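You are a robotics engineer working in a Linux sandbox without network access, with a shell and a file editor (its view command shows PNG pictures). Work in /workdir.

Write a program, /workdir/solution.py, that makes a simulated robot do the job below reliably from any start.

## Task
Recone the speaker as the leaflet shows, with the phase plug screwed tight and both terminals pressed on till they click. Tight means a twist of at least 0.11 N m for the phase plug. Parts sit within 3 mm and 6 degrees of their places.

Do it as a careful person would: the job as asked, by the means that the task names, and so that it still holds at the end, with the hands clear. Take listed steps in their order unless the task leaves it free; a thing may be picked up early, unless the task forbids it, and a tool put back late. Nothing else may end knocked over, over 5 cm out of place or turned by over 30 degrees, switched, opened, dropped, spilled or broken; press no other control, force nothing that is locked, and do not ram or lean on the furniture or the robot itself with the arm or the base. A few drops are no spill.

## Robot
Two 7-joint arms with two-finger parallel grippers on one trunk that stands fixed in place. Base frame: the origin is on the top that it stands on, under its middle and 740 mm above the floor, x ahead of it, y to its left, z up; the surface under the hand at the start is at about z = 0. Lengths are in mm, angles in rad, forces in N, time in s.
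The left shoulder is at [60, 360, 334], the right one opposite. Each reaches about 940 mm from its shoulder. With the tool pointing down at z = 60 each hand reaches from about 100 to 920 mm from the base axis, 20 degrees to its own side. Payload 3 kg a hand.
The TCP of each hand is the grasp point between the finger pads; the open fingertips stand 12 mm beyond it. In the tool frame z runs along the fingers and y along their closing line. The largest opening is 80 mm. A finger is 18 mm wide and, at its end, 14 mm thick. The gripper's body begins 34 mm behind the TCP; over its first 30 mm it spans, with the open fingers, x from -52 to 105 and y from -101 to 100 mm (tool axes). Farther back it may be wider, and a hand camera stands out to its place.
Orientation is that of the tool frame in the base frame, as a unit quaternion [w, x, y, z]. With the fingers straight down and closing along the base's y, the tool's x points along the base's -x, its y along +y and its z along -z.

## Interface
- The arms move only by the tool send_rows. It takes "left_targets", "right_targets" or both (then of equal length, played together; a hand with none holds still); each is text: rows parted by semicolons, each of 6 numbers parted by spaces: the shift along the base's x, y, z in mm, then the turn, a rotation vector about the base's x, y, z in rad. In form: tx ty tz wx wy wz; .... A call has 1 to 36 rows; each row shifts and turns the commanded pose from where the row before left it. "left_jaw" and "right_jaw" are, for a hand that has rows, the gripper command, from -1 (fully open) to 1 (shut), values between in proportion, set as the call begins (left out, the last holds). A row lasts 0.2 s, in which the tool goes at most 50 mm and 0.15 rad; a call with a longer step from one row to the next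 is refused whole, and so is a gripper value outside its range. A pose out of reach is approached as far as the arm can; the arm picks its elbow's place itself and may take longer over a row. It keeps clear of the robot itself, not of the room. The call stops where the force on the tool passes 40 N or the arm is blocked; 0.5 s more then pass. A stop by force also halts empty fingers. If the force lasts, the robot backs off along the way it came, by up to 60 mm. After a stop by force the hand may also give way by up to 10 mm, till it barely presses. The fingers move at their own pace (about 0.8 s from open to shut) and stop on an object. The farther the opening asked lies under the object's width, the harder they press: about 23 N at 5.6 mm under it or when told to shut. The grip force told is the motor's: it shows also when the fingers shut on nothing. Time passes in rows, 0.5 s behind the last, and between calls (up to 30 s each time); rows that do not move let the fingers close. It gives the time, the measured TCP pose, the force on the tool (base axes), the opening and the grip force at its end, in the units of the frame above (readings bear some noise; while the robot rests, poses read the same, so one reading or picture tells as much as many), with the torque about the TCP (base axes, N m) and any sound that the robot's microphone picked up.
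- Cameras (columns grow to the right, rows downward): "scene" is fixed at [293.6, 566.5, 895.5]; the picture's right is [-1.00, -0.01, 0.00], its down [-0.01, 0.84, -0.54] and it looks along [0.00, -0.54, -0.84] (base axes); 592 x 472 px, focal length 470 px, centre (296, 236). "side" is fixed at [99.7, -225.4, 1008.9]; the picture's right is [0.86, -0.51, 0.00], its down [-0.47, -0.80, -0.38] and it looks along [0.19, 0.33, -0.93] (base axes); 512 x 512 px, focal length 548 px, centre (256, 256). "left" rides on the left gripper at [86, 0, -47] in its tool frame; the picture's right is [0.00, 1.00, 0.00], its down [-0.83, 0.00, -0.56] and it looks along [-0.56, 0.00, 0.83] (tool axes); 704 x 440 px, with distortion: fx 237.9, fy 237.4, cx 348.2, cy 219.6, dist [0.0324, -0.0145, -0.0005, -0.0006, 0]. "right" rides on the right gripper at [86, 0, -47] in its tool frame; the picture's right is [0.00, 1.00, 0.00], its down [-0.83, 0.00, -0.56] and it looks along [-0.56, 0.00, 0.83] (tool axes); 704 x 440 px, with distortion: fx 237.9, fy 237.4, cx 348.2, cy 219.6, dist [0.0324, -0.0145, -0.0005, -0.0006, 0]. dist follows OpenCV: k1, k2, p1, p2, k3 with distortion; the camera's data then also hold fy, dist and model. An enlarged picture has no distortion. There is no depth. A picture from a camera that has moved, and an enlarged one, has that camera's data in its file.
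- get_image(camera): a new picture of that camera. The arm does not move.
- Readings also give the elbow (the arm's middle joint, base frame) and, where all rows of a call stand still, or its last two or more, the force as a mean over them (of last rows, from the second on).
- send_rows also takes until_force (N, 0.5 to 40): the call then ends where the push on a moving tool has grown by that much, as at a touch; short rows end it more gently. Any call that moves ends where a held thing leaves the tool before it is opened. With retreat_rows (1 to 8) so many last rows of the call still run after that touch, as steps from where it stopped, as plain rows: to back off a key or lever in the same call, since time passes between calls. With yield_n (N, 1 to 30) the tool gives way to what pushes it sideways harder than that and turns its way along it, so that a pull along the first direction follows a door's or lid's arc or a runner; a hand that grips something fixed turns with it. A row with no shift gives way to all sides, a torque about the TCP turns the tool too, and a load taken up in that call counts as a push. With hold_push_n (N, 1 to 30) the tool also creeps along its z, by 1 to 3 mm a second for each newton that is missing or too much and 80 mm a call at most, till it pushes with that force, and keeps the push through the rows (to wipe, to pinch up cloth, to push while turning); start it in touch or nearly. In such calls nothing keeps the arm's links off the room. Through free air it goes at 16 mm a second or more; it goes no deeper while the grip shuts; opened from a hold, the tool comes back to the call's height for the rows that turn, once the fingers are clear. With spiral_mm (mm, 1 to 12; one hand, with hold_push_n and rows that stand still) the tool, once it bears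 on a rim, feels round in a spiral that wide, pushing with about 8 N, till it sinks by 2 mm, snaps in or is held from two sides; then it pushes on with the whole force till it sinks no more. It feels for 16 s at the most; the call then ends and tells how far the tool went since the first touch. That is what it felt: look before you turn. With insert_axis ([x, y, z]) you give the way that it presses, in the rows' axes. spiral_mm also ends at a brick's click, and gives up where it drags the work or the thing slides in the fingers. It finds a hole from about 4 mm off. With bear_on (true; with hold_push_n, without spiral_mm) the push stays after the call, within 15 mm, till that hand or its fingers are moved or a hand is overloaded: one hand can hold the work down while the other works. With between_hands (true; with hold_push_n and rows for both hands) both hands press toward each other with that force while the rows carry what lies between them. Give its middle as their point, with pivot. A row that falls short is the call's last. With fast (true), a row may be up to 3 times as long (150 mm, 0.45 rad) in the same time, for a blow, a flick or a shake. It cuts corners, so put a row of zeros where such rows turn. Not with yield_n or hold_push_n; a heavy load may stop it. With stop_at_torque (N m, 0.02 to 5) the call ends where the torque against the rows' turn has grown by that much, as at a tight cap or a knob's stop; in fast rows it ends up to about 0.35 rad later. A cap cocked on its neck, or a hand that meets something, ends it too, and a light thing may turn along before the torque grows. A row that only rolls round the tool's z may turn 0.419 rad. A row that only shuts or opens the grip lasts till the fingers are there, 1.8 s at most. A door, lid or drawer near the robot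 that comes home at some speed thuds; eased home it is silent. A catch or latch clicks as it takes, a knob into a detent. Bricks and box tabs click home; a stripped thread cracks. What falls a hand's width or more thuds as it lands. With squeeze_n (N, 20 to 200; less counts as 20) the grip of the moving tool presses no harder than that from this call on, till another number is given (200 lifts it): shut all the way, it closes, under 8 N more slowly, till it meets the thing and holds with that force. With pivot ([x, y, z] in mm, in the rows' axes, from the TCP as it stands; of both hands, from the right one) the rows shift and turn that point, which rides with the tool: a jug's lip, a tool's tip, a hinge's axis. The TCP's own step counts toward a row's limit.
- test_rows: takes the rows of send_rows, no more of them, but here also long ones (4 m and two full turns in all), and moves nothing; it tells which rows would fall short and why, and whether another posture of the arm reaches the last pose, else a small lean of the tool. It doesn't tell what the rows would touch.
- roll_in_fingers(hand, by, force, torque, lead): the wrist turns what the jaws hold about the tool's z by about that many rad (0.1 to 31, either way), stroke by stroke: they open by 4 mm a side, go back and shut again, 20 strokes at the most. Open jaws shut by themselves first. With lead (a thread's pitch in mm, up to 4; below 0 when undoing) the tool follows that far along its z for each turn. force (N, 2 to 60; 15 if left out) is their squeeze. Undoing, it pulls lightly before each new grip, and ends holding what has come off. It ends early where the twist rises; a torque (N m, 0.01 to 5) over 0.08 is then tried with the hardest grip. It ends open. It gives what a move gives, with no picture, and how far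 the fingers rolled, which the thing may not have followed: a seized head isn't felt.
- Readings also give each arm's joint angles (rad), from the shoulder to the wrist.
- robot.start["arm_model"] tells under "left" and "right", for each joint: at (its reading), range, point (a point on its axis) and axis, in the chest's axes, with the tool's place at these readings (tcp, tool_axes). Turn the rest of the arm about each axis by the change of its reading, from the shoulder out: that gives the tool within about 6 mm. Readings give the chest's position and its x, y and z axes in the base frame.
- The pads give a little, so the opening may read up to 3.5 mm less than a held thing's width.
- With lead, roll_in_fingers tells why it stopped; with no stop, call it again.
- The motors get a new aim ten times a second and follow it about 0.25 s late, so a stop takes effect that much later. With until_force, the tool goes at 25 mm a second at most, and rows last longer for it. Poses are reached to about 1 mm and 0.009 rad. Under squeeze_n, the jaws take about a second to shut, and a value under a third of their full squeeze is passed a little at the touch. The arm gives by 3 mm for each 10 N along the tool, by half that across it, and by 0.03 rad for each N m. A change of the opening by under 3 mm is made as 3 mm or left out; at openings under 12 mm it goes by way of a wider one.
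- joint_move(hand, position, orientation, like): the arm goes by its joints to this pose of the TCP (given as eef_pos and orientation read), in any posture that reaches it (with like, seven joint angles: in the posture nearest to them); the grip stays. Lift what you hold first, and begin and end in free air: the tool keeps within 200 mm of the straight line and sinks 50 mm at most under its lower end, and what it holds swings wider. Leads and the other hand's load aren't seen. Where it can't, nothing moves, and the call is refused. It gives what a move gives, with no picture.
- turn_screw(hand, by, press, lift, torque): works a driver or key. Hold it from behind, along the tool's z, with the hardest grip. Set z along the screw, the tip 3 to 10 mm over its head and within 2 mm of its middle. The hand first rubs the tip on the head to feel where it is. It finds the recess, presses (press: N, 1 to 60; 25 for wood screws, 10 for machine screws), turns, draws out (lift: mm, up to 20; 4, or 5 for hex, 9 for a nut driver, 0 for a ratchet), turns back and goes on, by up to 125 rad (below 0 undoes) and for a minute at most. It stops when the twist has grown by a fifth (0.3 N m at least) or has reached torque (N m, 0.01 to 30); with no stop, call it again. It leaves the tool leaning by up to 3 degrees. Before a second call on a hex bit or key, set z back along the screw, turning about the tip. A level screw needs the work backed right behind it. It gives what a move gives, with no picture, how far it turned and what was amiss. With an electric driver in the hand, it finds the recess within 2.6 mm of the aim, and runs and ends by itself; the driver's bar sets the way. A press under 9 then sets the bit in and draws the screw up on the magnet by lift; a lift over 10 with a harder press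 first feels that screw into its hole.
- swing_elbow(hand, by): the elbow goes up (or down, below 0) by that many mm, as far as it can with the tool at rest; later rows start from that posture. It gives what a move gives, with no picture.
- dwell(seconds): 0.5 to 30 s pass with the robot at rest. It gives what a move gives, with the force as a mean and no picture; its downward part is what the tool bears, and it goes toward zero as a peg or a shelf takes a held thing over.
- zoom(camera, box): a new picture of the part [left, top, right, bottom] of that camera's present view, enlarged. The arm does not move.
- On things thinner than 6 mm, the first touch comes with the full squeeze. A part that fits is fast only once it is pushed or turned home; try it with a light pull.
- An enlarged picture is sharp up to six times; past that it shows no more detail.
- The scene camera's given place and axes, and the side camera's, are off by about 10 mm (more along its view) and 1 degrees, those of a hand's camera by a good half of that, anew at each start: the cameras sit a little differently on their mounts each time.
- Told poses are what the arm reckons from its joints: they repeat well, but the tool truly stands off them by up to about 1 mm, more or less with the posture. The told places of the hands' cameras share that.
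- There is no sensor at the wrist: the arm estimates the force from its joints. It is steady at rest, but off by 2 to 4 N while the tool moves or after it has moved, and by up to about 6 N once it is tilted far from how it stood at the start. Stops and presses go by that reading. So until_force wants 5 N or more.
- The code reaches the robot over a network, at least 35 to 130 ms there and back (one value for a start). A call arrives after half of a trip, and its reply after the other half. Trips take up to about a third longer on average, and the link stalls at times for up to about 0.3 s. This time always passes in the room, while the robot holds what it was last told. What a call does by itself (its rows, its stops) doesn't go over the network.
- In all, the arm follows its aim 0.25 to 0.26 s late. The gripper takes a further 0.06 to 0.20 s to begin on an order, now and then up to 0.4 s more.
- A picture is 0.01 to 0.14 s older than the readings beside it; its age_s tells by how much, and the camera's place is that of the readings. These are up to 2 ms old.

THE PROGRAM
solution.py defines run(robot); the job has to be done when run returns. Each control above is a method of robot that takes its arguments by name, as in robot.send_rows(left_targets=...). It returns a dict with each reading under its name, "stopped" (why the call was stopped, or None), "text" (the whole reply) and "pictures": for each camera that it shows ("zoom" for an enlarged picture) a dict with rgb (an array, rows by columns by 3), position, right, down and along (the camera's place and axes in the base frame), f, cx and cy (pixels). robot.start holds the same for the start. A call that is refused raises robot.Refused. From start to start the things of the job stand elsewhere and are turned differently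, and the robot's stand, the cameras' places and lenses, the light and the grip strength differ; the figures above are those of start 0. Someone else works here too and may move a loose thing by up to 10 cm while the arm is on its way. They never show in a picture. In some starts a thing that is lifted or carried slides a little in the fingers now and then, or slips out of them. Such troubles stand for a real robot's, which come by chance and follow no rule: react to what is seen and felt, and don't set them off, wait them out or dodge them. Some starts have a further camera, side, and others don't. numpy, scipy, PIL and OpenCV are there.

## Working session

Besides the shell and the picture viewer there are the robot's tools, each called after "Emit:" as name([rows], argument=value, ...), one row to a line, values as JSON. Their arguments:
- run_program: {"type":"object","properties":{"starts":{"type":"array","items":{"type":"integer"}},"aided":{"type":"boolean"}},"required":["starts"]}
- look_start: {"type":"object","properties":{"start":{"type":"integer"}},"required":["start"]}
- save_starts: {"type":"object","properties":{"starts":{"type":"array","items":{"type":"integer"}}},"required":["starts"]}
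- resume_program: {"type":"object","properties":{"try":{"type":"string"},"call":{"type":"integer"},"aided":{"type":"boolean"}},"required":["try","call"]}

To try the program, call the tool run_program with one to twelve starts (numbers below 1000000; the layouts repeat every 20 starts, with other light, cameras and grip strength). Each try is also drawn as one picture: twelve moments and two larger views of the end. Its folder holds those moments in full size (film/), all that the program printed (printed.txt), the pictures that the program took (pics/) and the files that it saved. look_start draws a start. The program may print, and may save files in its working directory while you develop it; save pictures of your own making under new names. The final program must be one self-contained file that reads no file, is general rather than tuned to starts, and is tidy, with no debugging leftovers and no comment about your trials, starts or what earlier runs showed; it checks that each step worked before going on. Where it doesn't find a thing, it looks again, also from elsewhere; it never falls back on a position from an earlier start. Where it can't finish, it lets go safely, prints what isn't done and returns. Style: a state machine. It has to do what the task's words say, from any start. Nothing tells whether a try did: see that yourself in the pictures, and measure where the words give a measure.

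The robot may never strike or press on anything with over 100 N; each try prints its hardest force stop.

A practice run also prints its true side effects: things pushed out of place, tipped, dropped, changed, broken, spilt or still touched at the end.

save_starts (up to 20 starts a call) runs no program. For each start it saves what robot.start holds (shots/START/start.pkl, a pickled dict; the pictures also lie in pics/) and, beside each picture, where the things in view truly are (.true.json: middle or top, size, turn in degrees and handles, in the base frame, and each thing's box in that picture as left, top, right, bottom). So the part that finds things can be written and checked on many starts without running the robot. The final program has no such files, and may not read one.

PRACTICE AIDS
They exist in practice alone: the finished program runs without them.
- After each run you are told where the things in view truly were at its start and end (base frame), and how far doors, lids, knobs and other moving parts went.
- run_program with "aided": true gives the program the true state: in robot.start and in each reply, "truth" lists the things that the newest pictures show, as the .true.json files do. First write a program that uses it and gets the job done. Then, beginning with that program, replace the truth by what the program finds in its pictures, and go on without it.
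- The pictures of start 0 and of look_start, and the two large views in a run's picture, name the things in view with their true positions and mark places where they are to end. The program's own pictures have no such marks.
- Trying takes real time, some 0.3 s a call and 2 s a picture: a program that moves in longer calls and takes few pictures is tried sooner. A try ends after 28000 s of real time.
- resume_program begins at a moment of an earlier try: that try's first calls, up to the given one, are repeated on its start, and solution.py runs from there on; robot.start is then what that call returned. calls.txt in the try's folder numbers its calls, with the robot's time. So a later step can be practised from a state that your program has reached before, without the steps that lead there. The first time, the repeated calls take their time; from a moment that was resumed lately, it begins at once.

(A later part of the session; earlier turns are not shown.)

Emit:
run_program(starts=[2], aided=true)

```text
start 2: the program ran to its end; ended at 76 s after 140 calls; force stops 4, the hardest at 40 N; side effects: none; picture: runs/018_start2/film.png
truly, at the start (base frame, mm): voice coil middle [260.0, 228.0, 30.0], turned -90.0 degrees; yellow spider middle [422.0, -112.0, 11.0], turned -88.0 degrees; paper cone middle [367.0, 328.0, 20.0], turned -90.0 degrees; cork gasket middle [453.0, -227.0, 11.0], turned -88.0 degrees; cork gasket middle [399.0, -229.0, 11.0], turned -88.0 degrees; cork gasket middle [345.0, -230.0, 11.0], turned -88.0 degrees; cork gasket middle [291.0, -232.0, 11.0], turned -88.0 degrees; phase plug middle [253.0, 298.0, 36.0], turned -90.0 degrees; red terminal middle [281.0, -70.0, 13.0], turned -13.0 degrees; black terminal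 middle [202.0, -141.0, 8.0], turned -25.0 degrees; cream parts tray middle [363.0, -176.0, 7.0], turned -88.0 degrees; recone leaflet middle [605.0, 79.0, 133.0], turned -90.0 degrees; speaker basket middle [340.0, 65.0, 43.0], turned -90.0 degrees; green parts tray middle [345.0, 310.0, 9.0], turned -90.0 degrees
truly, at the end (base frame, mm): voice coil middle [260.0, 228.0, 30.0], turned -90.0 degrees; yellow spider middle [422.0, -112.0, 11.0], turned -88.0 degrees; paper cone middle [367.0, 328.0, 20.0], turned -90.0 degrees; cork gasket middle [453.0, -227.0, 11.0], turned -88.0 degrees; cork gasket middle [399.0, -229.0, 11.0], turned -88.0 degrees; cork gasket middle [345.0, -230.0, 11.0], turned -88.0 degrees; cork gasket middle [291.0, -232.0, 11.0], turned -88.0 degrees; phase plug middle [253.0, 298.0, 36.0], turned -90.0 degrees; red terminal middle [281.0, -70.0, 13.0], turned -13.0 degrees; black terminal middle [202.0, -141.0, 8.0], turned -25.0 degrees; speaker basket middle [340.0, 65.0, 43.0], turned -90.0 degrees; cream parts tray middle [363.0, -176.0, 7.0], turned -88.0 degrees; recone leaflet middle [605.0, 79.0, 133.0], turned -90.0 degrees; green parts tray middle [345.0, 310.0, 9.0], turned -90.0 degrees
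leftpark 42 dh180 164o 156o 156e robot's body 196o 180o 236o | dh90 212e robot's body 212e robot's body 220o 196o 180o 236o
leftpark 20 dh180 156o 156e robot's body 156e robot's body 188o 164o 220o | dh90 212e robot's body 212e robot's body 204o 188o 172o 220o
refused [212.56519249 687.17711112 330.        ]
leftpark 65 dh180 156o 156e robot's body 156e robot's body 196o 172o 220o | dh90 212e robot's body 212e robot's body 212o 196o 172o 228o
refused [ 60. 721. 330.]
leftpark 90 dh180 156o 156e robot's body 156e robot's body 196o 172o 228o | dh90 212e robot's body 212e robot's body 212o 196o 172o 228o
refused [330. 600. 330.]
refused [340. -60. 200.]
rightpark -3 dh180 308e robot's body 308e robot's body 164e robot's body 308e robot's body 308e robot's body 308e robot's body 180o 308 the shoulder) | dh270 212e robot's body 212e robot's body 212e robot's body 212e robot's body 188o 172o 180o 196o
rightpark -10 dh180 164o 156e robot's body 156e robot's body 156o 188o 148o 180o 196o | dh270 212e robot's body 212e robot's body 212e robot's body 212e robot's body 188o 172o 180o 196o
rightpark 15 dh180 156e robot's body 156e robot's body 156e robot's body 156e robot's body 164o 132o 164o 188o | dh270 212e robot's body 212e robot's body 212e robot's body 212e robot's body 172o 172o 172o 188o
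mast 180 84e robot's body 84e robot's body 308e robot's body 308e robot's body all all all 308o
mast 270 140e robot's body 140e robot's body 140e robot's body 308o 108e robot's body 108e robot's body 116e robot's body 308o
```

```bash
cd /workdir && ls -la . src dev && wc -l src/*.py && cat src/a_geometry.py src/b_models.py
```

```text
.:
total 96
drwxr-xr-x  9 agent agent  4096 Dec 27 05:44 .
drwxr-xr-x 22 root  root   4096 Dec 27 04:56 ..
drwxr-xr-x  2 agent agent  4096 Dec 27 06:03 dev
drwxr-xr-x  2 agent agent  4096 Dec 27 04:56 pics
drwxr-xr-x 28 agent agent  4096 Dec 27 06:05 runs
drwxr-xr-x 22 agent agent  4096 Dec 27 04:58 shots
-rw-r--r--  1 agent agent 58558 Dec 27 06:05 solution.py
drwxr-xr-x  2 agent agent  4096 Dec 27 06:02 src
drwxr-xr-x  3 agent agent  4096 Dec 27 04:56 start0
drwxr-xr-x  2 agent agent  4096 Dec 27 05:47 v

dev:
total 136
drwxr-xr-x 2 agent agent 4096 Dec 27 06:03 .
drwxr-xr-x 9 agent agent 4096 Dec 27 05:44 ..
-rw-r--r-- 1 agent agent  706 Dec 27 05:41 c1.py
-rw-r--r-- 1 agent agent  529 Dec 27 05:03 e1.py
-rw-r--r-- 1 agent agent 1925 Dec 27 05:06 e2.py
-rw-r--r-- 1 agent agent  969 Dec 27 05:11 e3.py
-rw-r--r-- 1 agent agent  903 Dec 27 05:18 e4.py
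-rw-r--r-- 1 agent agent 1774 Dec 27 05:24 e5.py
-rw-r--r-- 1 agent agent  950 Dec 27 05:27 e6.py
-rw-r--r-- 1 agent agent 1963 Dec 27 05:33 e7.py
-rw-r--r-- 1 agent agent 1308 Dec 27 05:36 e8.py
-rw-r--r-- 1 agent agent 1989 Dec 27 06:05 e9.py
-rw-r--r-- 1 agent agent 2253 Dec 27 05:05 g1.py
-rw-r--r-- 1 agent agent 2243 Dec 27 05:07 g2.py
-rw-r--r-- 1 agent agent 1866 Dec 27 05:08 g3.py
-rw-r--r-- 1 agent agent 1754 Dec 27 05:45 hough.py
-rw-r--r-- 1 agent agent 1965 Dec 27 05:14 kin.py
-rw-r--r-- 1 agent agent 1277 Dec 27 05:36 kinonly.py
-rwxr-xr-x 1 agent agent   45 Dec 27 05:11 last.sh
-rw-r--r-- 1 agent agent 1117 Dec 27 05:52 layouts.py
-rw-r--r-- 1 agent agent  672 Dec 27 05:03 mont.py
-rw-r--r-- 1 agent agent  278 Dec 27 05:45 mount_r1.pkl
-rw-r--r-- 1 agent agent 1626 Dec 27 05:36 p1.py
-rw-r--r-- 1 agent agent 2862 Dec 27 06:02 p_off.py
-rw-r--r-- 1 agent agent 1977 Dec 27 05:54 t1.py
-rw-r--r-- 1 agent agent  883 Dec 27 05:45 t2.py
-rw-r--r-- 1 agent agent 1004 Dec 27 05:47 t3.py
-rw-r--r-- 1 agent agent 1050 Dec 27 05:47 t4.py
-rw-r--r-- 1 agent agent  882 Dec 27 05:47 t5.py
-rw-r--r-- 1 agent agent  915 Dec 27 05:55 t6.py
-rw-r--r-- 1 agent agent  986 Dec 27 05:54 t7.py
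-rw-r--r-- 1 agent agent  591 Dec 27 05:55 t8.py
-rw-r--r-- 1 agent agent 3641 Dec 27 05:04 vis0.py
-rw-r--r-- 1 agent agent 3069 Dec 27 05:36 xlib.py

src:
total 76
drwxr-xr-x 2 agent agent  4096 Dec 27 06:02 .
drwxr-xr-x 9 agent agent  4096 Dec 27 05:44 ..
-rw-r--r-- 1 agent agent  8702 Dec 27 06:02 a_geometry.py
-rw-r--r-- 1 agent agent  8677 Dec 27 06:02 b_models.py
-rw-r--r-- 1 agent agent 12353 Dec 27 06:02 c_vision.py
-rw-r--r-- 1 agent agent  7543 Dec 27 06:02 d_world.py
-rw-r--r-- 1 agent agent  7668 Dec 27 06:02 e_arm.py
-rw-r--r-- 1 agent agent 11626 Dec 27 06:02 f_plan.py
  206 src/a_geometry.py
  174 src/b_models.py
  249 src/c_vision.py
  153 src/d_world.py
  155 src/e_arm.py
  217 src/f_plan.py
 1154 total
"""Recone a loudspeaker with a two-armed robot.

Everything is found with the hand cameras: a search by colour proposes poses, and a fit of the
thing's edges makes them exact. A state machine (class Job) then takes the leaflet's steps in
order: find the part, pick it, stand it up if it lies, seat it, fasten it, and check it.

Lengths are in mm and angles in rad. A pose is a 4 x 4 matrix, in the base frame unless said otherwise.
"""
import itertools
import math
from dataclasses import dataclass, field, replace
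from functools import cache, cached_property

import cv2
import numpy as np

DEG = math.pi / 180


# ---------------------------------------------------------------------------------------------
# Poses
# ---------------------------------------------------------------------------------------------

def shift(x=0.0, y=0.0, z=0.0):
    pose = np.eye(4)
    pose[:3, 3] = x, y, z
    return pose


def turn(x=0.0, y=0.0, z=0.0):
    """The pose that turns by a rotation vector."""
    pose = np.eye(4)
    pose[:3, :3] = cv2.Rodrigues(np.array([x, y, z], float))[0]
    return pose


def nudge(step):
    """The pose made of a shift and a rotation vector."""
    return shift(*step[:3]) @ turn(*step[3:])


def turned(pose, vector):
    """The pose turned about its own origin by a rotation vector in base axes."""
    return shift(*pose[:3, 3]) @ turn(*vector) @ shift(*-pose[:3, 3]) @ pose


def raised(pose, height):
    return shift(z=height) @ pose


def invert(pose):
    return np.linalg.inv(pose)


def apply(pose, points):
    return np.asarray(points, float) @ pose[:3, :3].T + pose[:3, 3]


def difference(start, end):
    """The shift and the rotation vector, in base axes, that lead from one pose to another."""
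    rotation = cv2.Rodrigues(end[:3, :3] @ start[:3, :3].T)[0].ravel()
    return np.r_[end[:3, 3] - start[:3, 3], rotation]


def length(vectors):
    return np.linalg.norm(vectors, axis=-1)


def lean(pose, other=np.eye(4)):
    """The angle between the z axes of two poses."""
    return math.acos(np.clip(pose[:3, 2] @ other[:3, 2], -1, 1))


def angles(count, span=2 * math.pi):
    return np.arange(count) * span / count


def heading_of(vector):
    return math.atan2(vector[1], vector[0])


def grid(low, high, spacing):
    """Points (x, y, 0) that fill a rectangle, in rows of equal y."""
    x, y = np.meshgrid(np.arange(low[0], high[0], spacing), np.arange(low[1], high[1], spacing))
    return np.dstack([x, y, 0.0 * x])


def from_quaternion(w, x, y, z):
    size = math.hypot(x, y, z)
    return turn(*np.array([x, y, z]) * 2 * math.atan2(size, w) / max(size, 1e-12))


def to_quaternion(pose):
    vector = difference(np.eye(4), pose)[3:]
    angle = length(vector)
    return [math.cos(angle / 2)] + (vector * math.sin(angle / 2) / max(angle, 1e-12)).tolist()


def pointing(heading=0.0, tilt=0.0):
    """The tool pointing down with its camera behind it; a tilt leans the wrist along the heading."""
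    return turn(z=heading) @ turn(y=tilt) @ np.diag([-1.0, 1.0, -1.0, 1.0])


# ---------------------------------------------------------------------------------------------
# Shapes. Each tells its surface points, the edges seen from an eye, and what it hides.
# ---------------------------------------------------------------------------------------------

class Box:
    def __init__(self, low, high, at=np.eye(4), drawn=True):
        self.low, self.high = np.minimum(low, high).astype(float), np.maximum(low, high).astype(float)
        self.at, self.back, self.drawn = at, invert(at), drawn

    def _ticks(self, axis, spacing):
        count = int((self.high[axis] - self.low[axis]) / spacing) + 2
        return np.linspace(self.low[axis], self.high[axis], count)

    def surface(self, spacing):
        faces = []
        for axis in range(3):
            ticks = [self._ticks(i, math.inf if i == axis else spacing) for i in range(3)]
            faces.append(np.stack(np.meshgrid(*ticks), -1).reshape(-1, 3))
        return apply(self.at, np.vstack(faces))

    def edges(self, eye, spacing):
        points, tangents = [np.empty((0, 3))], [np.empty((0, 3))]
        for axis in range(3):
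            if self.drawn and self.high[axis] - self.low[axis] > 2.5:
                ticks = [self._ticks(i, spacing if i == axis else math.inf) for i in range(3)]
                ticks[axis] = (ticks[axis][1:] + ticks[axis][:-1]) / 2
                points.append(np.stack(np.meshgrid(*ticks), -1).reshape(-1, 3))
                tangents.append(np.tile(self.at[:3, axis], (len(points[-1]), 1)))
        return apply(self.at, np.vstack(points)), np.vstack(tangents)

    def hides(self, points, eye):
        points = apply(self.back, points)
        rays = apply(self.back, eye) - points + 1e-9
        near, far = (self.low + 0.05 - points) / rays, (self.high - 0.05 - points) / rays
        enter, leave = np.minimum(near, far).max(1), np.maximum(near, far).min(1)
        return (leave > np.maximum(enter, 1 / length(rays))) & (enter < 1)


class Lathe:
    """A profile of (radius, height) pairs swept about z, by `span` to either side of x.

    `rings` are the circles that show as edges; `outlined` adds the silhouette of the walls.
    """

    def __init__(self, profile, rings=(), at=np.eye(4), span=math.pi, outlined=False):
        self.profile, self.rings = np.array(profile, float), rings
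        self.at, self.back, self.span, self.outlined = at, invert(at), span, outlined
        self.along = np.diff(self.profile, axis=0)
        self.normal = self.along[:, ::-1] * [1, -1] / length(self.along)[:, None]
        self.level = (self.normal * self.profile[:-1]).sum(1)

    def _sections(self, spacing):
        """Points along the profile, with the number of the segment that each lies on."""
        counts = (length(self.along) / spacing).astype(int) + 1
        segment = np.repeat(np.arange(len(counts)), counts)
        share = np.concatenate([(np.arange(n) + 0.5) / n for n in counts])
        return self.profile[segment] + share[:, None] * self.along[segment], segment

    def _ring(self, radius, height, spacing):
        count = max(12, int(2 * self.span * radius / spacing))
        angle = ((np.arange(count) + 0.5) / count * 2 - 1) * self.span
        cos, sin = np.cos(angle), np.sin(angle)
        return np.c_[radius * cos, radius * sin, np.full(count, height)], np.c_[-sin, cos, 0 * cos]

    def surface(self, spacing):
        sections = np.vstack([self._sections(spacing)[0], self.profile])
        return apply(self.at, np.vstack([self._ring(r, z, spacing)[0] for r, z in sections]))

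    def edges(self, eye, spacing):
        found = [(np.empty((0, 3)), np.empty((0, 3)))] + [self._ring(r, z, spacing) for r, z in self.rings]
        if self.outlined:
            eye = apply(self.back, eye)
            sections, segment = self._sections(spacing)
            outward, upward = self.normal[segment].T
            cos = (self.level[segment] - upward * eye[2]) / (outward * math.hypot(*eye[:2]) + 1e-9)
            for side in (1, -1):
                angle = heading_of(eye) + side * np.arccos(np.clip(cos, -1, 1))
                radial = np.c_[np.cos(angle), np.sin(angle)]
                points = np.c_[radial * sections[:, :1], sections[:, 1]]
                tangents = np.cross(np.c_[radial * outward[:, None], upward], eye - points)
                found.append((points[abs(cos) < 1], (tangents / length(tangents)[:, None])[abs(cos) < 1]))
        points, tangents = map(np.vstack, zip(*found))
        return apply(self.at, points), tangents @ self.at[:3, :3].T

    def hides(self, points, eye):
        points = apply(self.back, points)
        rays = apply(self.back, eye) - points
        reach = length(rays)[:, None]
        (x, y, z), (dx, dy, dz) = points.T[:, :, None], (rays / reach).T[:, :, None]
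        outward, upward = self.normal.T
        start, rate = self.level - upward * z, -upward * dz
        a = outward ** 2 * (dx * dx + dy * dy) - rate ** 2 + 1e-14
        b = outward ** 2 * (x * dx + y * dy) - start * rate
        c = outward ** 2 * (x * x + y * y) - start ** 2
        root = np.sqrt(np.maximum(b * b - a * c, 0))
        hidden = np.zeros(len(points), bool)
        for t in ((-b - root) / a, (-b + root) / a):
            radius = np.hypot(x + t * dx, y + t * dy)
            dr, dh = radius - self.profile[:-1, 0], z + t * dz - self.profile[:-1, 1]
            share = (dr * self.along[:, 0] + dh * self.along[:, 1]) / (self.along ** 2).sum(1)
            hit = (t > 1.5) & (t < reach) & (abs(share - 0.5) <= 0.5) & (abs(dr * outward + dh * upward) < 1e-3)
            hidden |= (hit & (x + t * dx >= radius * math.cos(self.span))).any(1)
        return hidden


# ---------------------------------------------------------------------------------------------
# The things of the job. A part's origin is at its foot and its z axis points up when it is seated.
# ---------------------------------------------------------------------------------------------

@dataclass(frozen=True)
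class Grip:
    """How a part is taken from above: the tool's height over its foot, the fingers' openings, and how far
    the part stands ahead of the pads' middle."""
    height: float
    width: float
    approach: float
    release: float
    ahead: float = 0.0


@dataclass(eq=False)
class Model:
    """A kind of thing. `marks` are its coloured patches as (colour, shapes); by default it is all of one colour."""
    name: str
    shapes: list
    colour: str = None
    margin: float = 3.0
    yaws: float = 0.0
    stock: int = 1
    grip: Grip = None
    rolls: bool = False
    marks: list = None

    def __post_init__(self):
        self.marks = self.marks or [(self.colour, self.shapes)]
        self.surface = np.vstack([shape.surface(1.5) for shape in self.shapes])
        self.sparse = self.surface[::len(self.surface) // 600 + 1]
        self.height = self.surface[:, 2].max()
        self.radius = length(self.surface[:, :2]).max()
        self.reach = length(self.surface - (0, 0, self.height / 2)).max()

    @cached_property
    def rests(self):
        """The ways in which it rests on a flat top: (pose, the range of turns that look different, probes)."""
        rests = [(np.eye(4), self.yaws)]
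        if self.rolls:
            rests.append((shift(-self.height / 2, 0, self.radius) @ turn(y=90 * DEG), 360 * DEG))
        return [(pose, yaws, [self._probes(shapes, pose) for _, shapes in self.marks]) for pose, yaws in rests]

    def _probes(self, shapes, pose):
        """Points just inside and just outside of the shapes' outline, seen from above."""
        points = apply(pose, np.vstack([shape.surface(1.0) for shape in shapes]))
        corner = points[:, :2].min(0) - 5
        cells = np.rint((points[:, :2] - corner) * 2).astype(int)
        mask = np.zeros(cells.max(0)[::-1] + 10, np.uint8)
        mask[cells[:, 1], cells[:, 0]] = 1
        mask = cv2.morphologyEx(mask, cv2.MORPH_CLOSE, np.ones((4, 4), np.uint8))
        outline = max(cv2.findContours(mask, cv2.RETR_EXTERNAL, cv2.CHAIN_APPROX_NONE)[0], key=len)[:, 0] / 2
        chosen = np.linspace(0, len(outline), 32, endpoint=False).astype(int)
        inward = (np.roll(outline, -5, 0) - np.roll(outline, 5, 0))[chosen, ::-1] * [1, -1]
        inward = np.c_[inward / length(inward)[:, None], np.zeros(len(chosen))]
        rim = np.array([(*xy, points[length(points[:, :2] - xy) < 2.5, 2].mean()) for xy in outline[chosen] + corner])
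        return np.array([rim + self.margin * inward, rim - self.margin * inward])


@dataclass(eq=False)
class Thing:
    model: Model
    pose: np.ndarray
    quality: float = 0.0

    @property
    def middle(self):
        return apply(self.pose, (0, 0, self.model.height / 2))

    @property
    def points(self):
        return apply(self.pose, self.model.sparse)

    def become(self, other):
        self.pose, self.quality = other.pose, other.quality

    def flipped(self):
        """The same thing with its ends swapped."""
        return Thing(self.model, self.pose @ shift(z=self.model.height) @ turn(x=math.pi), self.quality)

    def overlaps(self, other):
        """Whether the two stand on much the same patch of the bench."""
        hulls = [cv2.convexHull(thing.points[:, :2].astype(np.float32)) for thing in (self, other)]
        return cv2.intersectConvexConvex(*hulls)[0] > 0.4 * min(map(cv2.contourArea, hulls))

    def hides(self, points, eye):
        rays = points - eye
        near = length(np.cross(self.middle - eye, rays)) < length(rays) * self.model.reach
        if near.any():
            back = invert(self.pose)
            points, eye = apply(back, points[near]), apply(back, eye)
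            near[near] = np.any([shape.hides(points, eye) for shape in self.model.shapes], axis=0)
        return near


def tray_model(colour, half_x, half_y):
    shapes, corner = [], 12.0
    for quarter, (far, wide) in enumerate([(half_x, half_y), (half_y, half_x)] * 2):
        at, half = turn(z=quarter * 90 * DEG), wide - corner
        shapes.append(Lathe([(2, -half), (2, half)], at=at @ shift(far - 2, 0, 11) @ turn(x=90 * DEG), outlined=True))
        shapes.append(Lathe([(corner, 0), (corner, 13), (corner - 4, 13), (corner - 4, 0)], span=45 * DEG,
                            at=at @ shift(far - corner, half) @ turn(z=45 * DEG)))
    top = Box((-half_x, -half_y, 11), (half_x, half_y, 11))
    return Model(colour + " tray", shapes, margin=8, yaws=180 * DEG, marks=[(colour, [top])])


def terminal_model(name, colour):
    body = Lathe([(0, 0), (7.6, 0), (7.6, 20), (0, 20)], [(7.3, 0), (7.3, 20)], outlined=True)
    return Model(name, [body], colour, grip=Grip(20, 15, 30, 24, ahead=3), rolls=True)


TRAY_FLOOR = 5.0
GASKET_RADIUS, GASKET_SPAN = 82.5, 0.745
BLACK_PIN, RED_PIN = shift(-111, 20, 34.2), shift(-111, -20, 34.2)

BOARD = Box((-124, -36, 31), (-97, 36, 34.2))
BASKET = Model("basket", [
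    Lathe([(91, 77.2), (91, 85.5), (89.5, 85.5), (89, 80.2), (74, 80.2), (74, 77.2), (91, 77.2)],
          [(91, 77.2), (91, 85.5), (89.6, 85.5), (74, 80.2), (74, 77.2)]),
    Lathe([(49, 0), (49, 43.6), (40, 43.6), (40, 33.6), (20, 33.6), (20, 12), (14.3, 12), (14.3, 47.6), (12.5, 49.6),
           (3, 49.6), (3, 59.6), (0, 59.6)], [(49, 43.6), (40, 43.6), (40, 33.6), (20, 33.6), (14.3, 47.6), (12.5, 49.6)]),
    *[Lathe([(2, 0), (2, 7), (0, 10.3)], [(11.5, 0), (4, 0)], at=pin) for pin in (BLACK_PIN, RED_PIN)],
    BOARD], yaws=360 * DEG, marks=[("red", [Lathe([(0, 0), (11.5, 0)], at=RED_PIN)]), ("cream", [BOARD])])
LEAFLET = Model("leaflet", [Box((0, -210, 0), (3, 210, 326), turn(y=36 * DEG))], margin=10, yaws=60 * DEG,
                marks=[("paper", [Box((0, -210, 0), (1, 210, 90), turn(y=36 * DEG))])])
TRAYS = [tray_model("cream", 125, 125), tray_model("green", 125, 120)]
PEG = Model("peg", [Lathe([(12, 0), (12, 12), (0, 12)], [(12, 0), (12, 12)], outlined=True)], "warm")

COIL = Model("voice coil", [Lathe([(14.9, 0), (16.7, 0), (16.7, 50), (14.9, 50), (14.9, 0)],
                                  [(16.7, 0), (16.7, 50), (14.9, 50)], outlined=True)],
             "warm", 2.5, grip=Grip(47, 32, 56, 42), rolls=True)
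SPIDER = Model("spider", [Lathe([(17.3, 0), (46, 0), (46, 1), (20.4, 1), (20.4, 11.3), (17.3, 11.3), (17.3, 0)],
                                [(46, 0), (46, 1), (20.4, 11.3), (17.3, 11.3), (17.3, 0)])],
               "warm", 4, grip=Grip(17.5, 40, 60, 50))
SURROUND = Lathe([(66, 25.6), (71.5, 29), (77, 25.2), (84.5, 25.2)], [(66, 25.6), (84.5, 25.1)])
CONE = Model("cone", [Lathe([(17.3, 0), (40, 15), (66, 25.6)]), SURROUND,
                      Lathe([(17.3, 4), (24.8, 27.6), (23.4, 27.9)], [(24.8, 27.6), (23.4, 27.9)])],
             margin=6, grip=Grip(33.5, 48, 64, 58), marks=[("dark", [SURROUND])])
GASKET = Model("gasket", [
    Lathe([(77, 0), (88, 0), (88, 12), (77, 12), (77, 0)], [(77, 0), (88, 0), (88, 12), (77, 12)],
          at=shift(-GASKET_RADIUS), span=GASKET_SPAN),
    *[Box((77, 0, 0), (88, -0.3 * end, 12), shift(-GASKET_RADIUS) @ turn(z=end * GASKET_SPAN)) for end in (1, -1)],
], "warm", yaws=360 * DEG, stock=4, grip=Grip(18.5, 10.5, 27, 19))
DOME = [(13 * math.cos(angle), 47 + 16 * math.sin(angle)) for angle in np.linspace(0, 90 * DEG, 13)]
PLUG = Model("phase plug", [Lathe([(0, 0), (13, 0), *DOME], [(13, 0)], outlined=True)], "warm",
             grip=Grip(50, 25, 46, 39), rolls=True)
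BLACK, RED = terminal_model("black terminal", "dark"), terminal_model("red terminal", "red")
PARTS = [COIL, SPIDER, CONE, GASKET, PLUG, BLACK, RED]

MAST = Model("mast", [Box((-60, -50, 0), (60, 50, 20), drawn=False), Lathe([(45, 0), (45, 700), (0, 700)])])
ARM_BASE = Model("arm base", [Lathe([(90, 0), (90, 420), (0, 420)])])
FIXTURES = [Thing(MAST, shift()), Thing(ARM_BASE, shift(60, 360)), Thing(ARM_BASE, shift(60, -360))]


@dataclass(frozen=True, eq=False)
class Seat:
    """A part's place in the basket. It may first touch `entry` above it, and is screwed or pressed down `rest`."""
    model: Model
    pose: np.ndarray
    entry: float
    rest: float = 0.0


STEPS = [
    [Seat(COIL, shift(z=12), 48)],
    [Seat(SPIDER, shift(z=43.7), 19)],
    [Seat(CONE, shift(z=56.4), 6)],
    [Seat(GASKET, turn(z=angle) @ shift(GASKET_RADIUS - 0.3, 0, 82), 5) for angle in angles(4)],
    [Seat(PLUG, shift(z=49.6), 35, rest=4.5)],
    [Seat(BLACK, BLACK_PIN, 11, rest=1), Seat(RED, RED_PIN, 11, rest=1)],
]
```

```bash
cd /workdir && cat src/c_vision.py
```

```text
# ---------------------------------------------------------------------------------------------
# Vision
# ---------------------------------------------------------------------------------------------

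SEEN_WELL = 0.4
HOLE_SHADE = 0.12


def ramp(values, low, high):
    return np.clip((values - low) / (high - low), 0, 1)


def sample(image, pixels):
    """The image's values at these pixels, zero outside."""
    flat = pixels.reshape(-1, 2).astype(np.float32)
    rows = np.resize(flat, (len(flat) // 1024 + 1, 1024, 2))
    values = cv2.remap(image, rows, None, cv2.INTER_LINEAR)
    return values.reshape(-1, *image.shape[2:])[:len(flat)].reshape(pixels.shape[:-1] + image.shape[2:])


def camera_pose(data):
    left, _, right = np.linalg.svd(np.array([data["right"], data["down"], data["along"]]).T)
    pose = shift(*data["position"])
    pose[:3, :3] = left @ right
    return pose


@dataclass
class Camera:
    """What is learned about a hand camera: its true pose in the told one, and its colour cast."""
    mount: np.ndarray = field(default_factory=lambda: np.eye(4))
    cast: np.ndarray = None
    calibrated: bool = False


class Picture:
    def __init__(self, data, camera, fingers):
        self.camera, self.fingers = camera, fingers
        self.told = camera_pose(data)
        self.focal, self.centre = data["f"], np.array([data["cx"], data["cy"]]) - 0.5
        self.rgb = rgb = np.asarray(data["rgb"], np.float32)
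        self.size = np.array(rgb.shape[1::-1])
        lab = cv2.GaussianBlur(cv2.cvtColor(rgb / 255, cv2.COLOR_RGB2Lab), (0, 0), 0.9)
        self.slopes = [cv2.Scharr(lab, -1, 1 - axis, axis, scale=1 / 32) for axis in (0, 1)]
        self.grain = 0.3 + 2.5 * float(np.median(length(self.slopes[0])))
        red, green, blue = np.log(cv2.GaussianBlur(rgb, (0, 0), 0.8) + 8).transpose(2, 0, 1)
        chroma = np.array([red - green, (red + green) / 2 - blue])
        if camera.cast is None:
            camera.cast = np.median(chroma, axis=(1, 2), keepdims=True)
        self.redness, self.warmth = chroma - camera.cast
        self.light = (red + green + blue) / 3
        self.colours = {}

    @property
    def pose(self):
        return self.told @ self.camera.mount

    @property
    def eye(self):
        return self.pose[:3, 3]

    def colour(self, name):
        """How well each pixel matches a colour, from 0 to 1."""
        if name not in self.colours:
            self.colours[name] = self._match(name).astype(np.float32)
        return self.colours[name]

    def _match(self, name):
        if name == "warm":
            return ramp(self.warmth, 0.35, 0.55) * ramp(self.redness, 1.3, 1.1)
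        if name == "red":
            return ramp(self.redness - 0.5 * self.warmth, 0.3, 0.6)
        if name == "green":
            return ramp(self.redness, -0.08, -0.2)
        if name == "cream":
            return ramp(self.warmth, 0.1, 0.18) * ramp(self.redness, -0.08, 0.0)
        if name == "paper":
            return ramp(self.redness, 0.01, 0.04) * ramp(self.warmth, 0.0, 0.03)
        shade = ramp(self.light - np.percentile(self.light, 70), -0.4, -0.8)
        return shade * ramp(self.warmth, 0.5, 0.3) * ramp(abs(self.redness), 0.3, 0.15)

    def pixels(self, seen):
        """The pixels of points given in the camera's frame."""
        return seen[..., :2] * (self.focal / np.maximum(seen[..., 2:], 1)) + self.centre

    def project(self, points):
        return self.pixels(apply(invert(self.pose), points))

    def inside(self, pixels):
        return (abs(pixels - self.size / 2) < self.size / 2 - 4).all(-1)

    def shows(self, points, things):
        """Which of the points are in the picture and hidden neither by the things nor by the fingers."""
        shown = self.inside(self.project(points))
        for thing in (*things, self.fingers):
            shown[shown] = ~thing.hides(points[shown], self.eye)
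        return shown


class Edges:
    """A picture's edges near the expected outline of some things: a few candidates for each outline point."""

    def __init__(self, picture, things, others, reach):
        self.picture = picture
        found = []
        for thing in things:
            eye = apply(invert(thing.pose), picture.eye)
            for shape in thing.model.shapes:
                points, tangents = shape.edges(eye, 0.6 + thing.model.radius / 30)
                found.append((apply(thing.pose, points), tangents @ thing.pose[:3, :3].T))
        points, tangents = map(np.vstack, zip(*found))
        shown = picture.shows(points, [*things, *others])
        self.share = shown.sum() / (np.sum(~np.any([t.hides(points, picture.eye) for t in things], axis=0)) + 1)
        self.points = points = points[shown]
        self.pixels = picture.project(points)
        along = picture.project(points + 0.05 * tangents[shown]) - self.pixels
        along /= length(along)[:, None] + 1e-12
        self.normals = along[:, ::-1] * [1, -1]
        self.scale = picture.focal / np.maximum(apply(invert(picture.pose), points)[:, 2], 1)
        self.blur = np.hypot(0.25, 0.55 / self.scale)

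        width = int(min(reach * np.median(np.r_[self.scale, 1]), 40)) + 4
        offsets = np.arange(-width, width + 0.1, 0.5)
        across = self.pixels[:, None] + self.normals[:, None] * offsets[:, None]
        dx, dy = (sample(slope, across) for slope in picture.slopes)
        steep = length(dx * self.normals[:, None, :1] + dy * self.normals[:, None, 1:])
        askew = length(dx * along[:, None, :1] + dy * along[:, None, 1:])
        before, here, after = steep[:, :-2], steep[:, 1:-1], steep[:, 2:]
        peaks = (here > before) & (here >= after) & (askew[:, 1:-1] < 0.6 * here)
        strength = peaks * here ** 2 / (here ** 2 + picture.grain ** 2)
        offsets = offsets[1:-1] + 0.25 * (before - after) / np.minimum(before - 2 * here + after, -1e-6)
        best = np.argsort(-peaks.astype(float) * here * np.exp(-(offsets / width) ** 2), axis=1)[:, :5]
        self.offsets = np.take_along_axis(offsets, best, 1) / self.scale[:, None]
        self.strength = np.take_along_axis(strength, best, 1)

    def moved(self, motion, mount):
        """How far, in mm across itself, the outline goes when the things and the camera's mount move."""
        seen = apply(invert(self.picture.pose @ mount) @ motion, self.points)
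        return ((self.picture.pixels(seen) - self.pixels) * self.normals).sum(1) / self.scale


def fit(pictures, things, others, reach, slack, axes=np.eye(4), mount_slack=None):
    """Move the things, as one body, till their outlines lie on the pictures' edges.

    `slack` is how far they are expected to be off along and about `axes`; with `mount_slack` the
    camera's mount is corrected too. Each thing's quality becomes the share of its outline that is matched.
    """
    slack = np.r_[slack, mount_slack or []] + 1e-6
    total = np.zeros(len(slack))
    units = np.diag(np.resize([1e-2] * 3 + [1e-4] * 3, len(slack)))

    def motions(step):
        frame = axes.copy()
        frame[:3, 3] = things[0].middle
        return frame @ nudge(step[:6]) @ invert(frame), nudge(step[6:]) if mount_slack else np.eye(4)

    for window in (reach, reach / 2, reach / 5, 0):
        edges = [Edges(picture, things, others, window) for picture in pictures]
        offsets, strength, blur = (np.concatenate([getattr(e, name) for e in edges])
                                   for name in ("offsets", "strength", "blur"))
        if len(blur) < 12:
            things[0].quality = 0.0
            return 0.0
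        slopes = np.stack([np.concatenate([e.moved(*motions(unit)) for e in edges]) / unit.sum() for unit in units], 1)
        step = np.zeros(len(slack))
        for width in np.linspace(0.6, 0.25, 8) * window:
            misses = offsets - (slopes @ step)[:, None]
            match = strength * np.exp(-0.5 * misses ** 2 / (blur ** 2 + width ** 2)[:, None])
            weights = match / (match.sum(1, keepdims=True) + 0.2) * (40 * len(edges) / len(blur) / blur ** 2)[:, None]
            normal = slopes.T @ (slopes * weights.sum(1)[:, None]) + np.diag(slack ** -2.0)
            step = np.linalg.solve(normal, slopes.T @ (weights * offsets).sum(1) - total / slack ** 2)
        total += step
        motion, mount = motions(step)
        for thing in things:
            thing.pose = motion @ thing.pose
        pictures[0].camera.mount = pictures[0].camera.mount @ mount
    things[0].quality = match.max(1).mean() * min(1.0, 2.5 * max(e.share for e in edges))
    return things[0].quality


def propose(picture, model, places):
    """For each way of resting, the poses at which the picture shows the model's colours, the likeliest first."""
    back = invert(picture.pose)
    colours = [picture.colour(name) for name, _ in model.marks]

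    def shade(colour, seen, probes, yaw):
        offsets = (probes @ (back @ turn(z=yaw))[:3, :3].T).astype(np.float32)
        return sample(colour, picture.pixels(seen[:, None] + offsets))

    def best_first(rest, span, probes):
        inner = probes[0][0]
        centre = (inner.min(0) + inner.max(0)) * (0.5, 0.5, 0)
        probes, radii = [pairs - centre for pairs in probes], length((inner - centre)[:, :2])
        tinted = sample(colours[0], picture.project(places + (0, 0, inner[:, 2].mean()))) > 0.5
        size = 2 * int(radii.min() / model.margin) + 3
        near = places[cv2.dilate(tinted.astype(np.uint8), np.ones((size, size), np.uint8)) > 0]
        seen = apply(back, near).astype(np.float32)
        widest = max(length(pairs[0, :, :2]).max() for pairs in probes)
        yaws = angles(int(span * widest / model.margin / 2) + 12 if span else 1, span) - span / 2
        scores = np.zeros((len(yaws), len(near)))
        for row, yaw in zip(scores, yaws):
            likely = shade(colours[0], seen, probes[0][0, ::7], yaw).mean(1) > 0.35
            for colour, (inside, outside) in zip(colours, probes):
                contrast = shade(colour, seen[likely], inside, yaw) * (1.25 - shade(colour, seen[likely], outside, yaw))
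                row[likely] += contrast.mean(1) / len(colours)
        while scores.size and scores.max() > 0.3:
            yaw, place = np.unravel_index(scores.argmax(), scores.shape)
            yield shift(*near[place]) @ turn(z=yaws[yaw]) @ shift(*-centre) @ rest
            scores[np.ix_(np.cos(yaws - yaws[yaw]) > 0.7, length(near - near[place]) < 4 * model.margin)] = 0

    return [best_first(*rest) for rest in model.rests]


def tint(picture, thing, others):
    """The share of the thing's first mark that has its colour in the picture."""
    colour, shapes = thing.model.marks[0]
    points = apply(thing.pose, np.vstack([shape.surface(thing.model.radius / 8) for shape in shapes]))
    pixels = picture.project(points[picture.shows(points, others)])
    return sample(picture.colour(colour), pixels).sum() / max(len(pixels), 1)


def refined(picture, thing, others, reach, leaning=False):
    """A copy of the thing, fitted to the picture. A part's quality tells how well its colour matches, too."""
    thing = Thing(thing.model, thing.pose)
    sink, tilt = (6, 0.2) if leaning else (0.4 if picture.camera.calibrated else 8, 0)
    fit([picture], [thing], others, reach, [10, 10, sink, tilt, tilt, 0.2])
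    if thing.model not in (BASKET, LEAFLET, *TRAYS):
        thing.quality *= min(1.0, tint(picture, thing, others) / 0.7)
    return thing


def right_way_round(picture, thing, others):
    """The cylinder, or its flipped self, by what marks its foot: the flat end, the winding or the hole."""
    def mean(image, radius, height):
        points = apply(thing.pose, Lathe([(radius, height), (radius + 0.01, height)]).surface(0.5))
        points = points[picture.shows(points, [thing, *others])]
        return np.median(sample(image, picture.project(points))) if len(points) > 3 else np.nan

    height = thing.model.height
    if thing.model is PLUG:
        return max(thing, refined(picture, thing.flipped(), others, 3), key=lambda t: t.quality)
    if thing.model is COIL:
        wrong = mean(picture.redness, 16.7, height - 8) - mean(picture.redness, 16.7, 8) > 0.05
    else:
        foot, top = (mean(picture.light, 5, z) - mean(picture.light, 1, z) for z in (0, height))
        wrong = foot < HOLE_SHADE or top > HOLE_SHADE
    return thing.flipped() if wrong else thing
```

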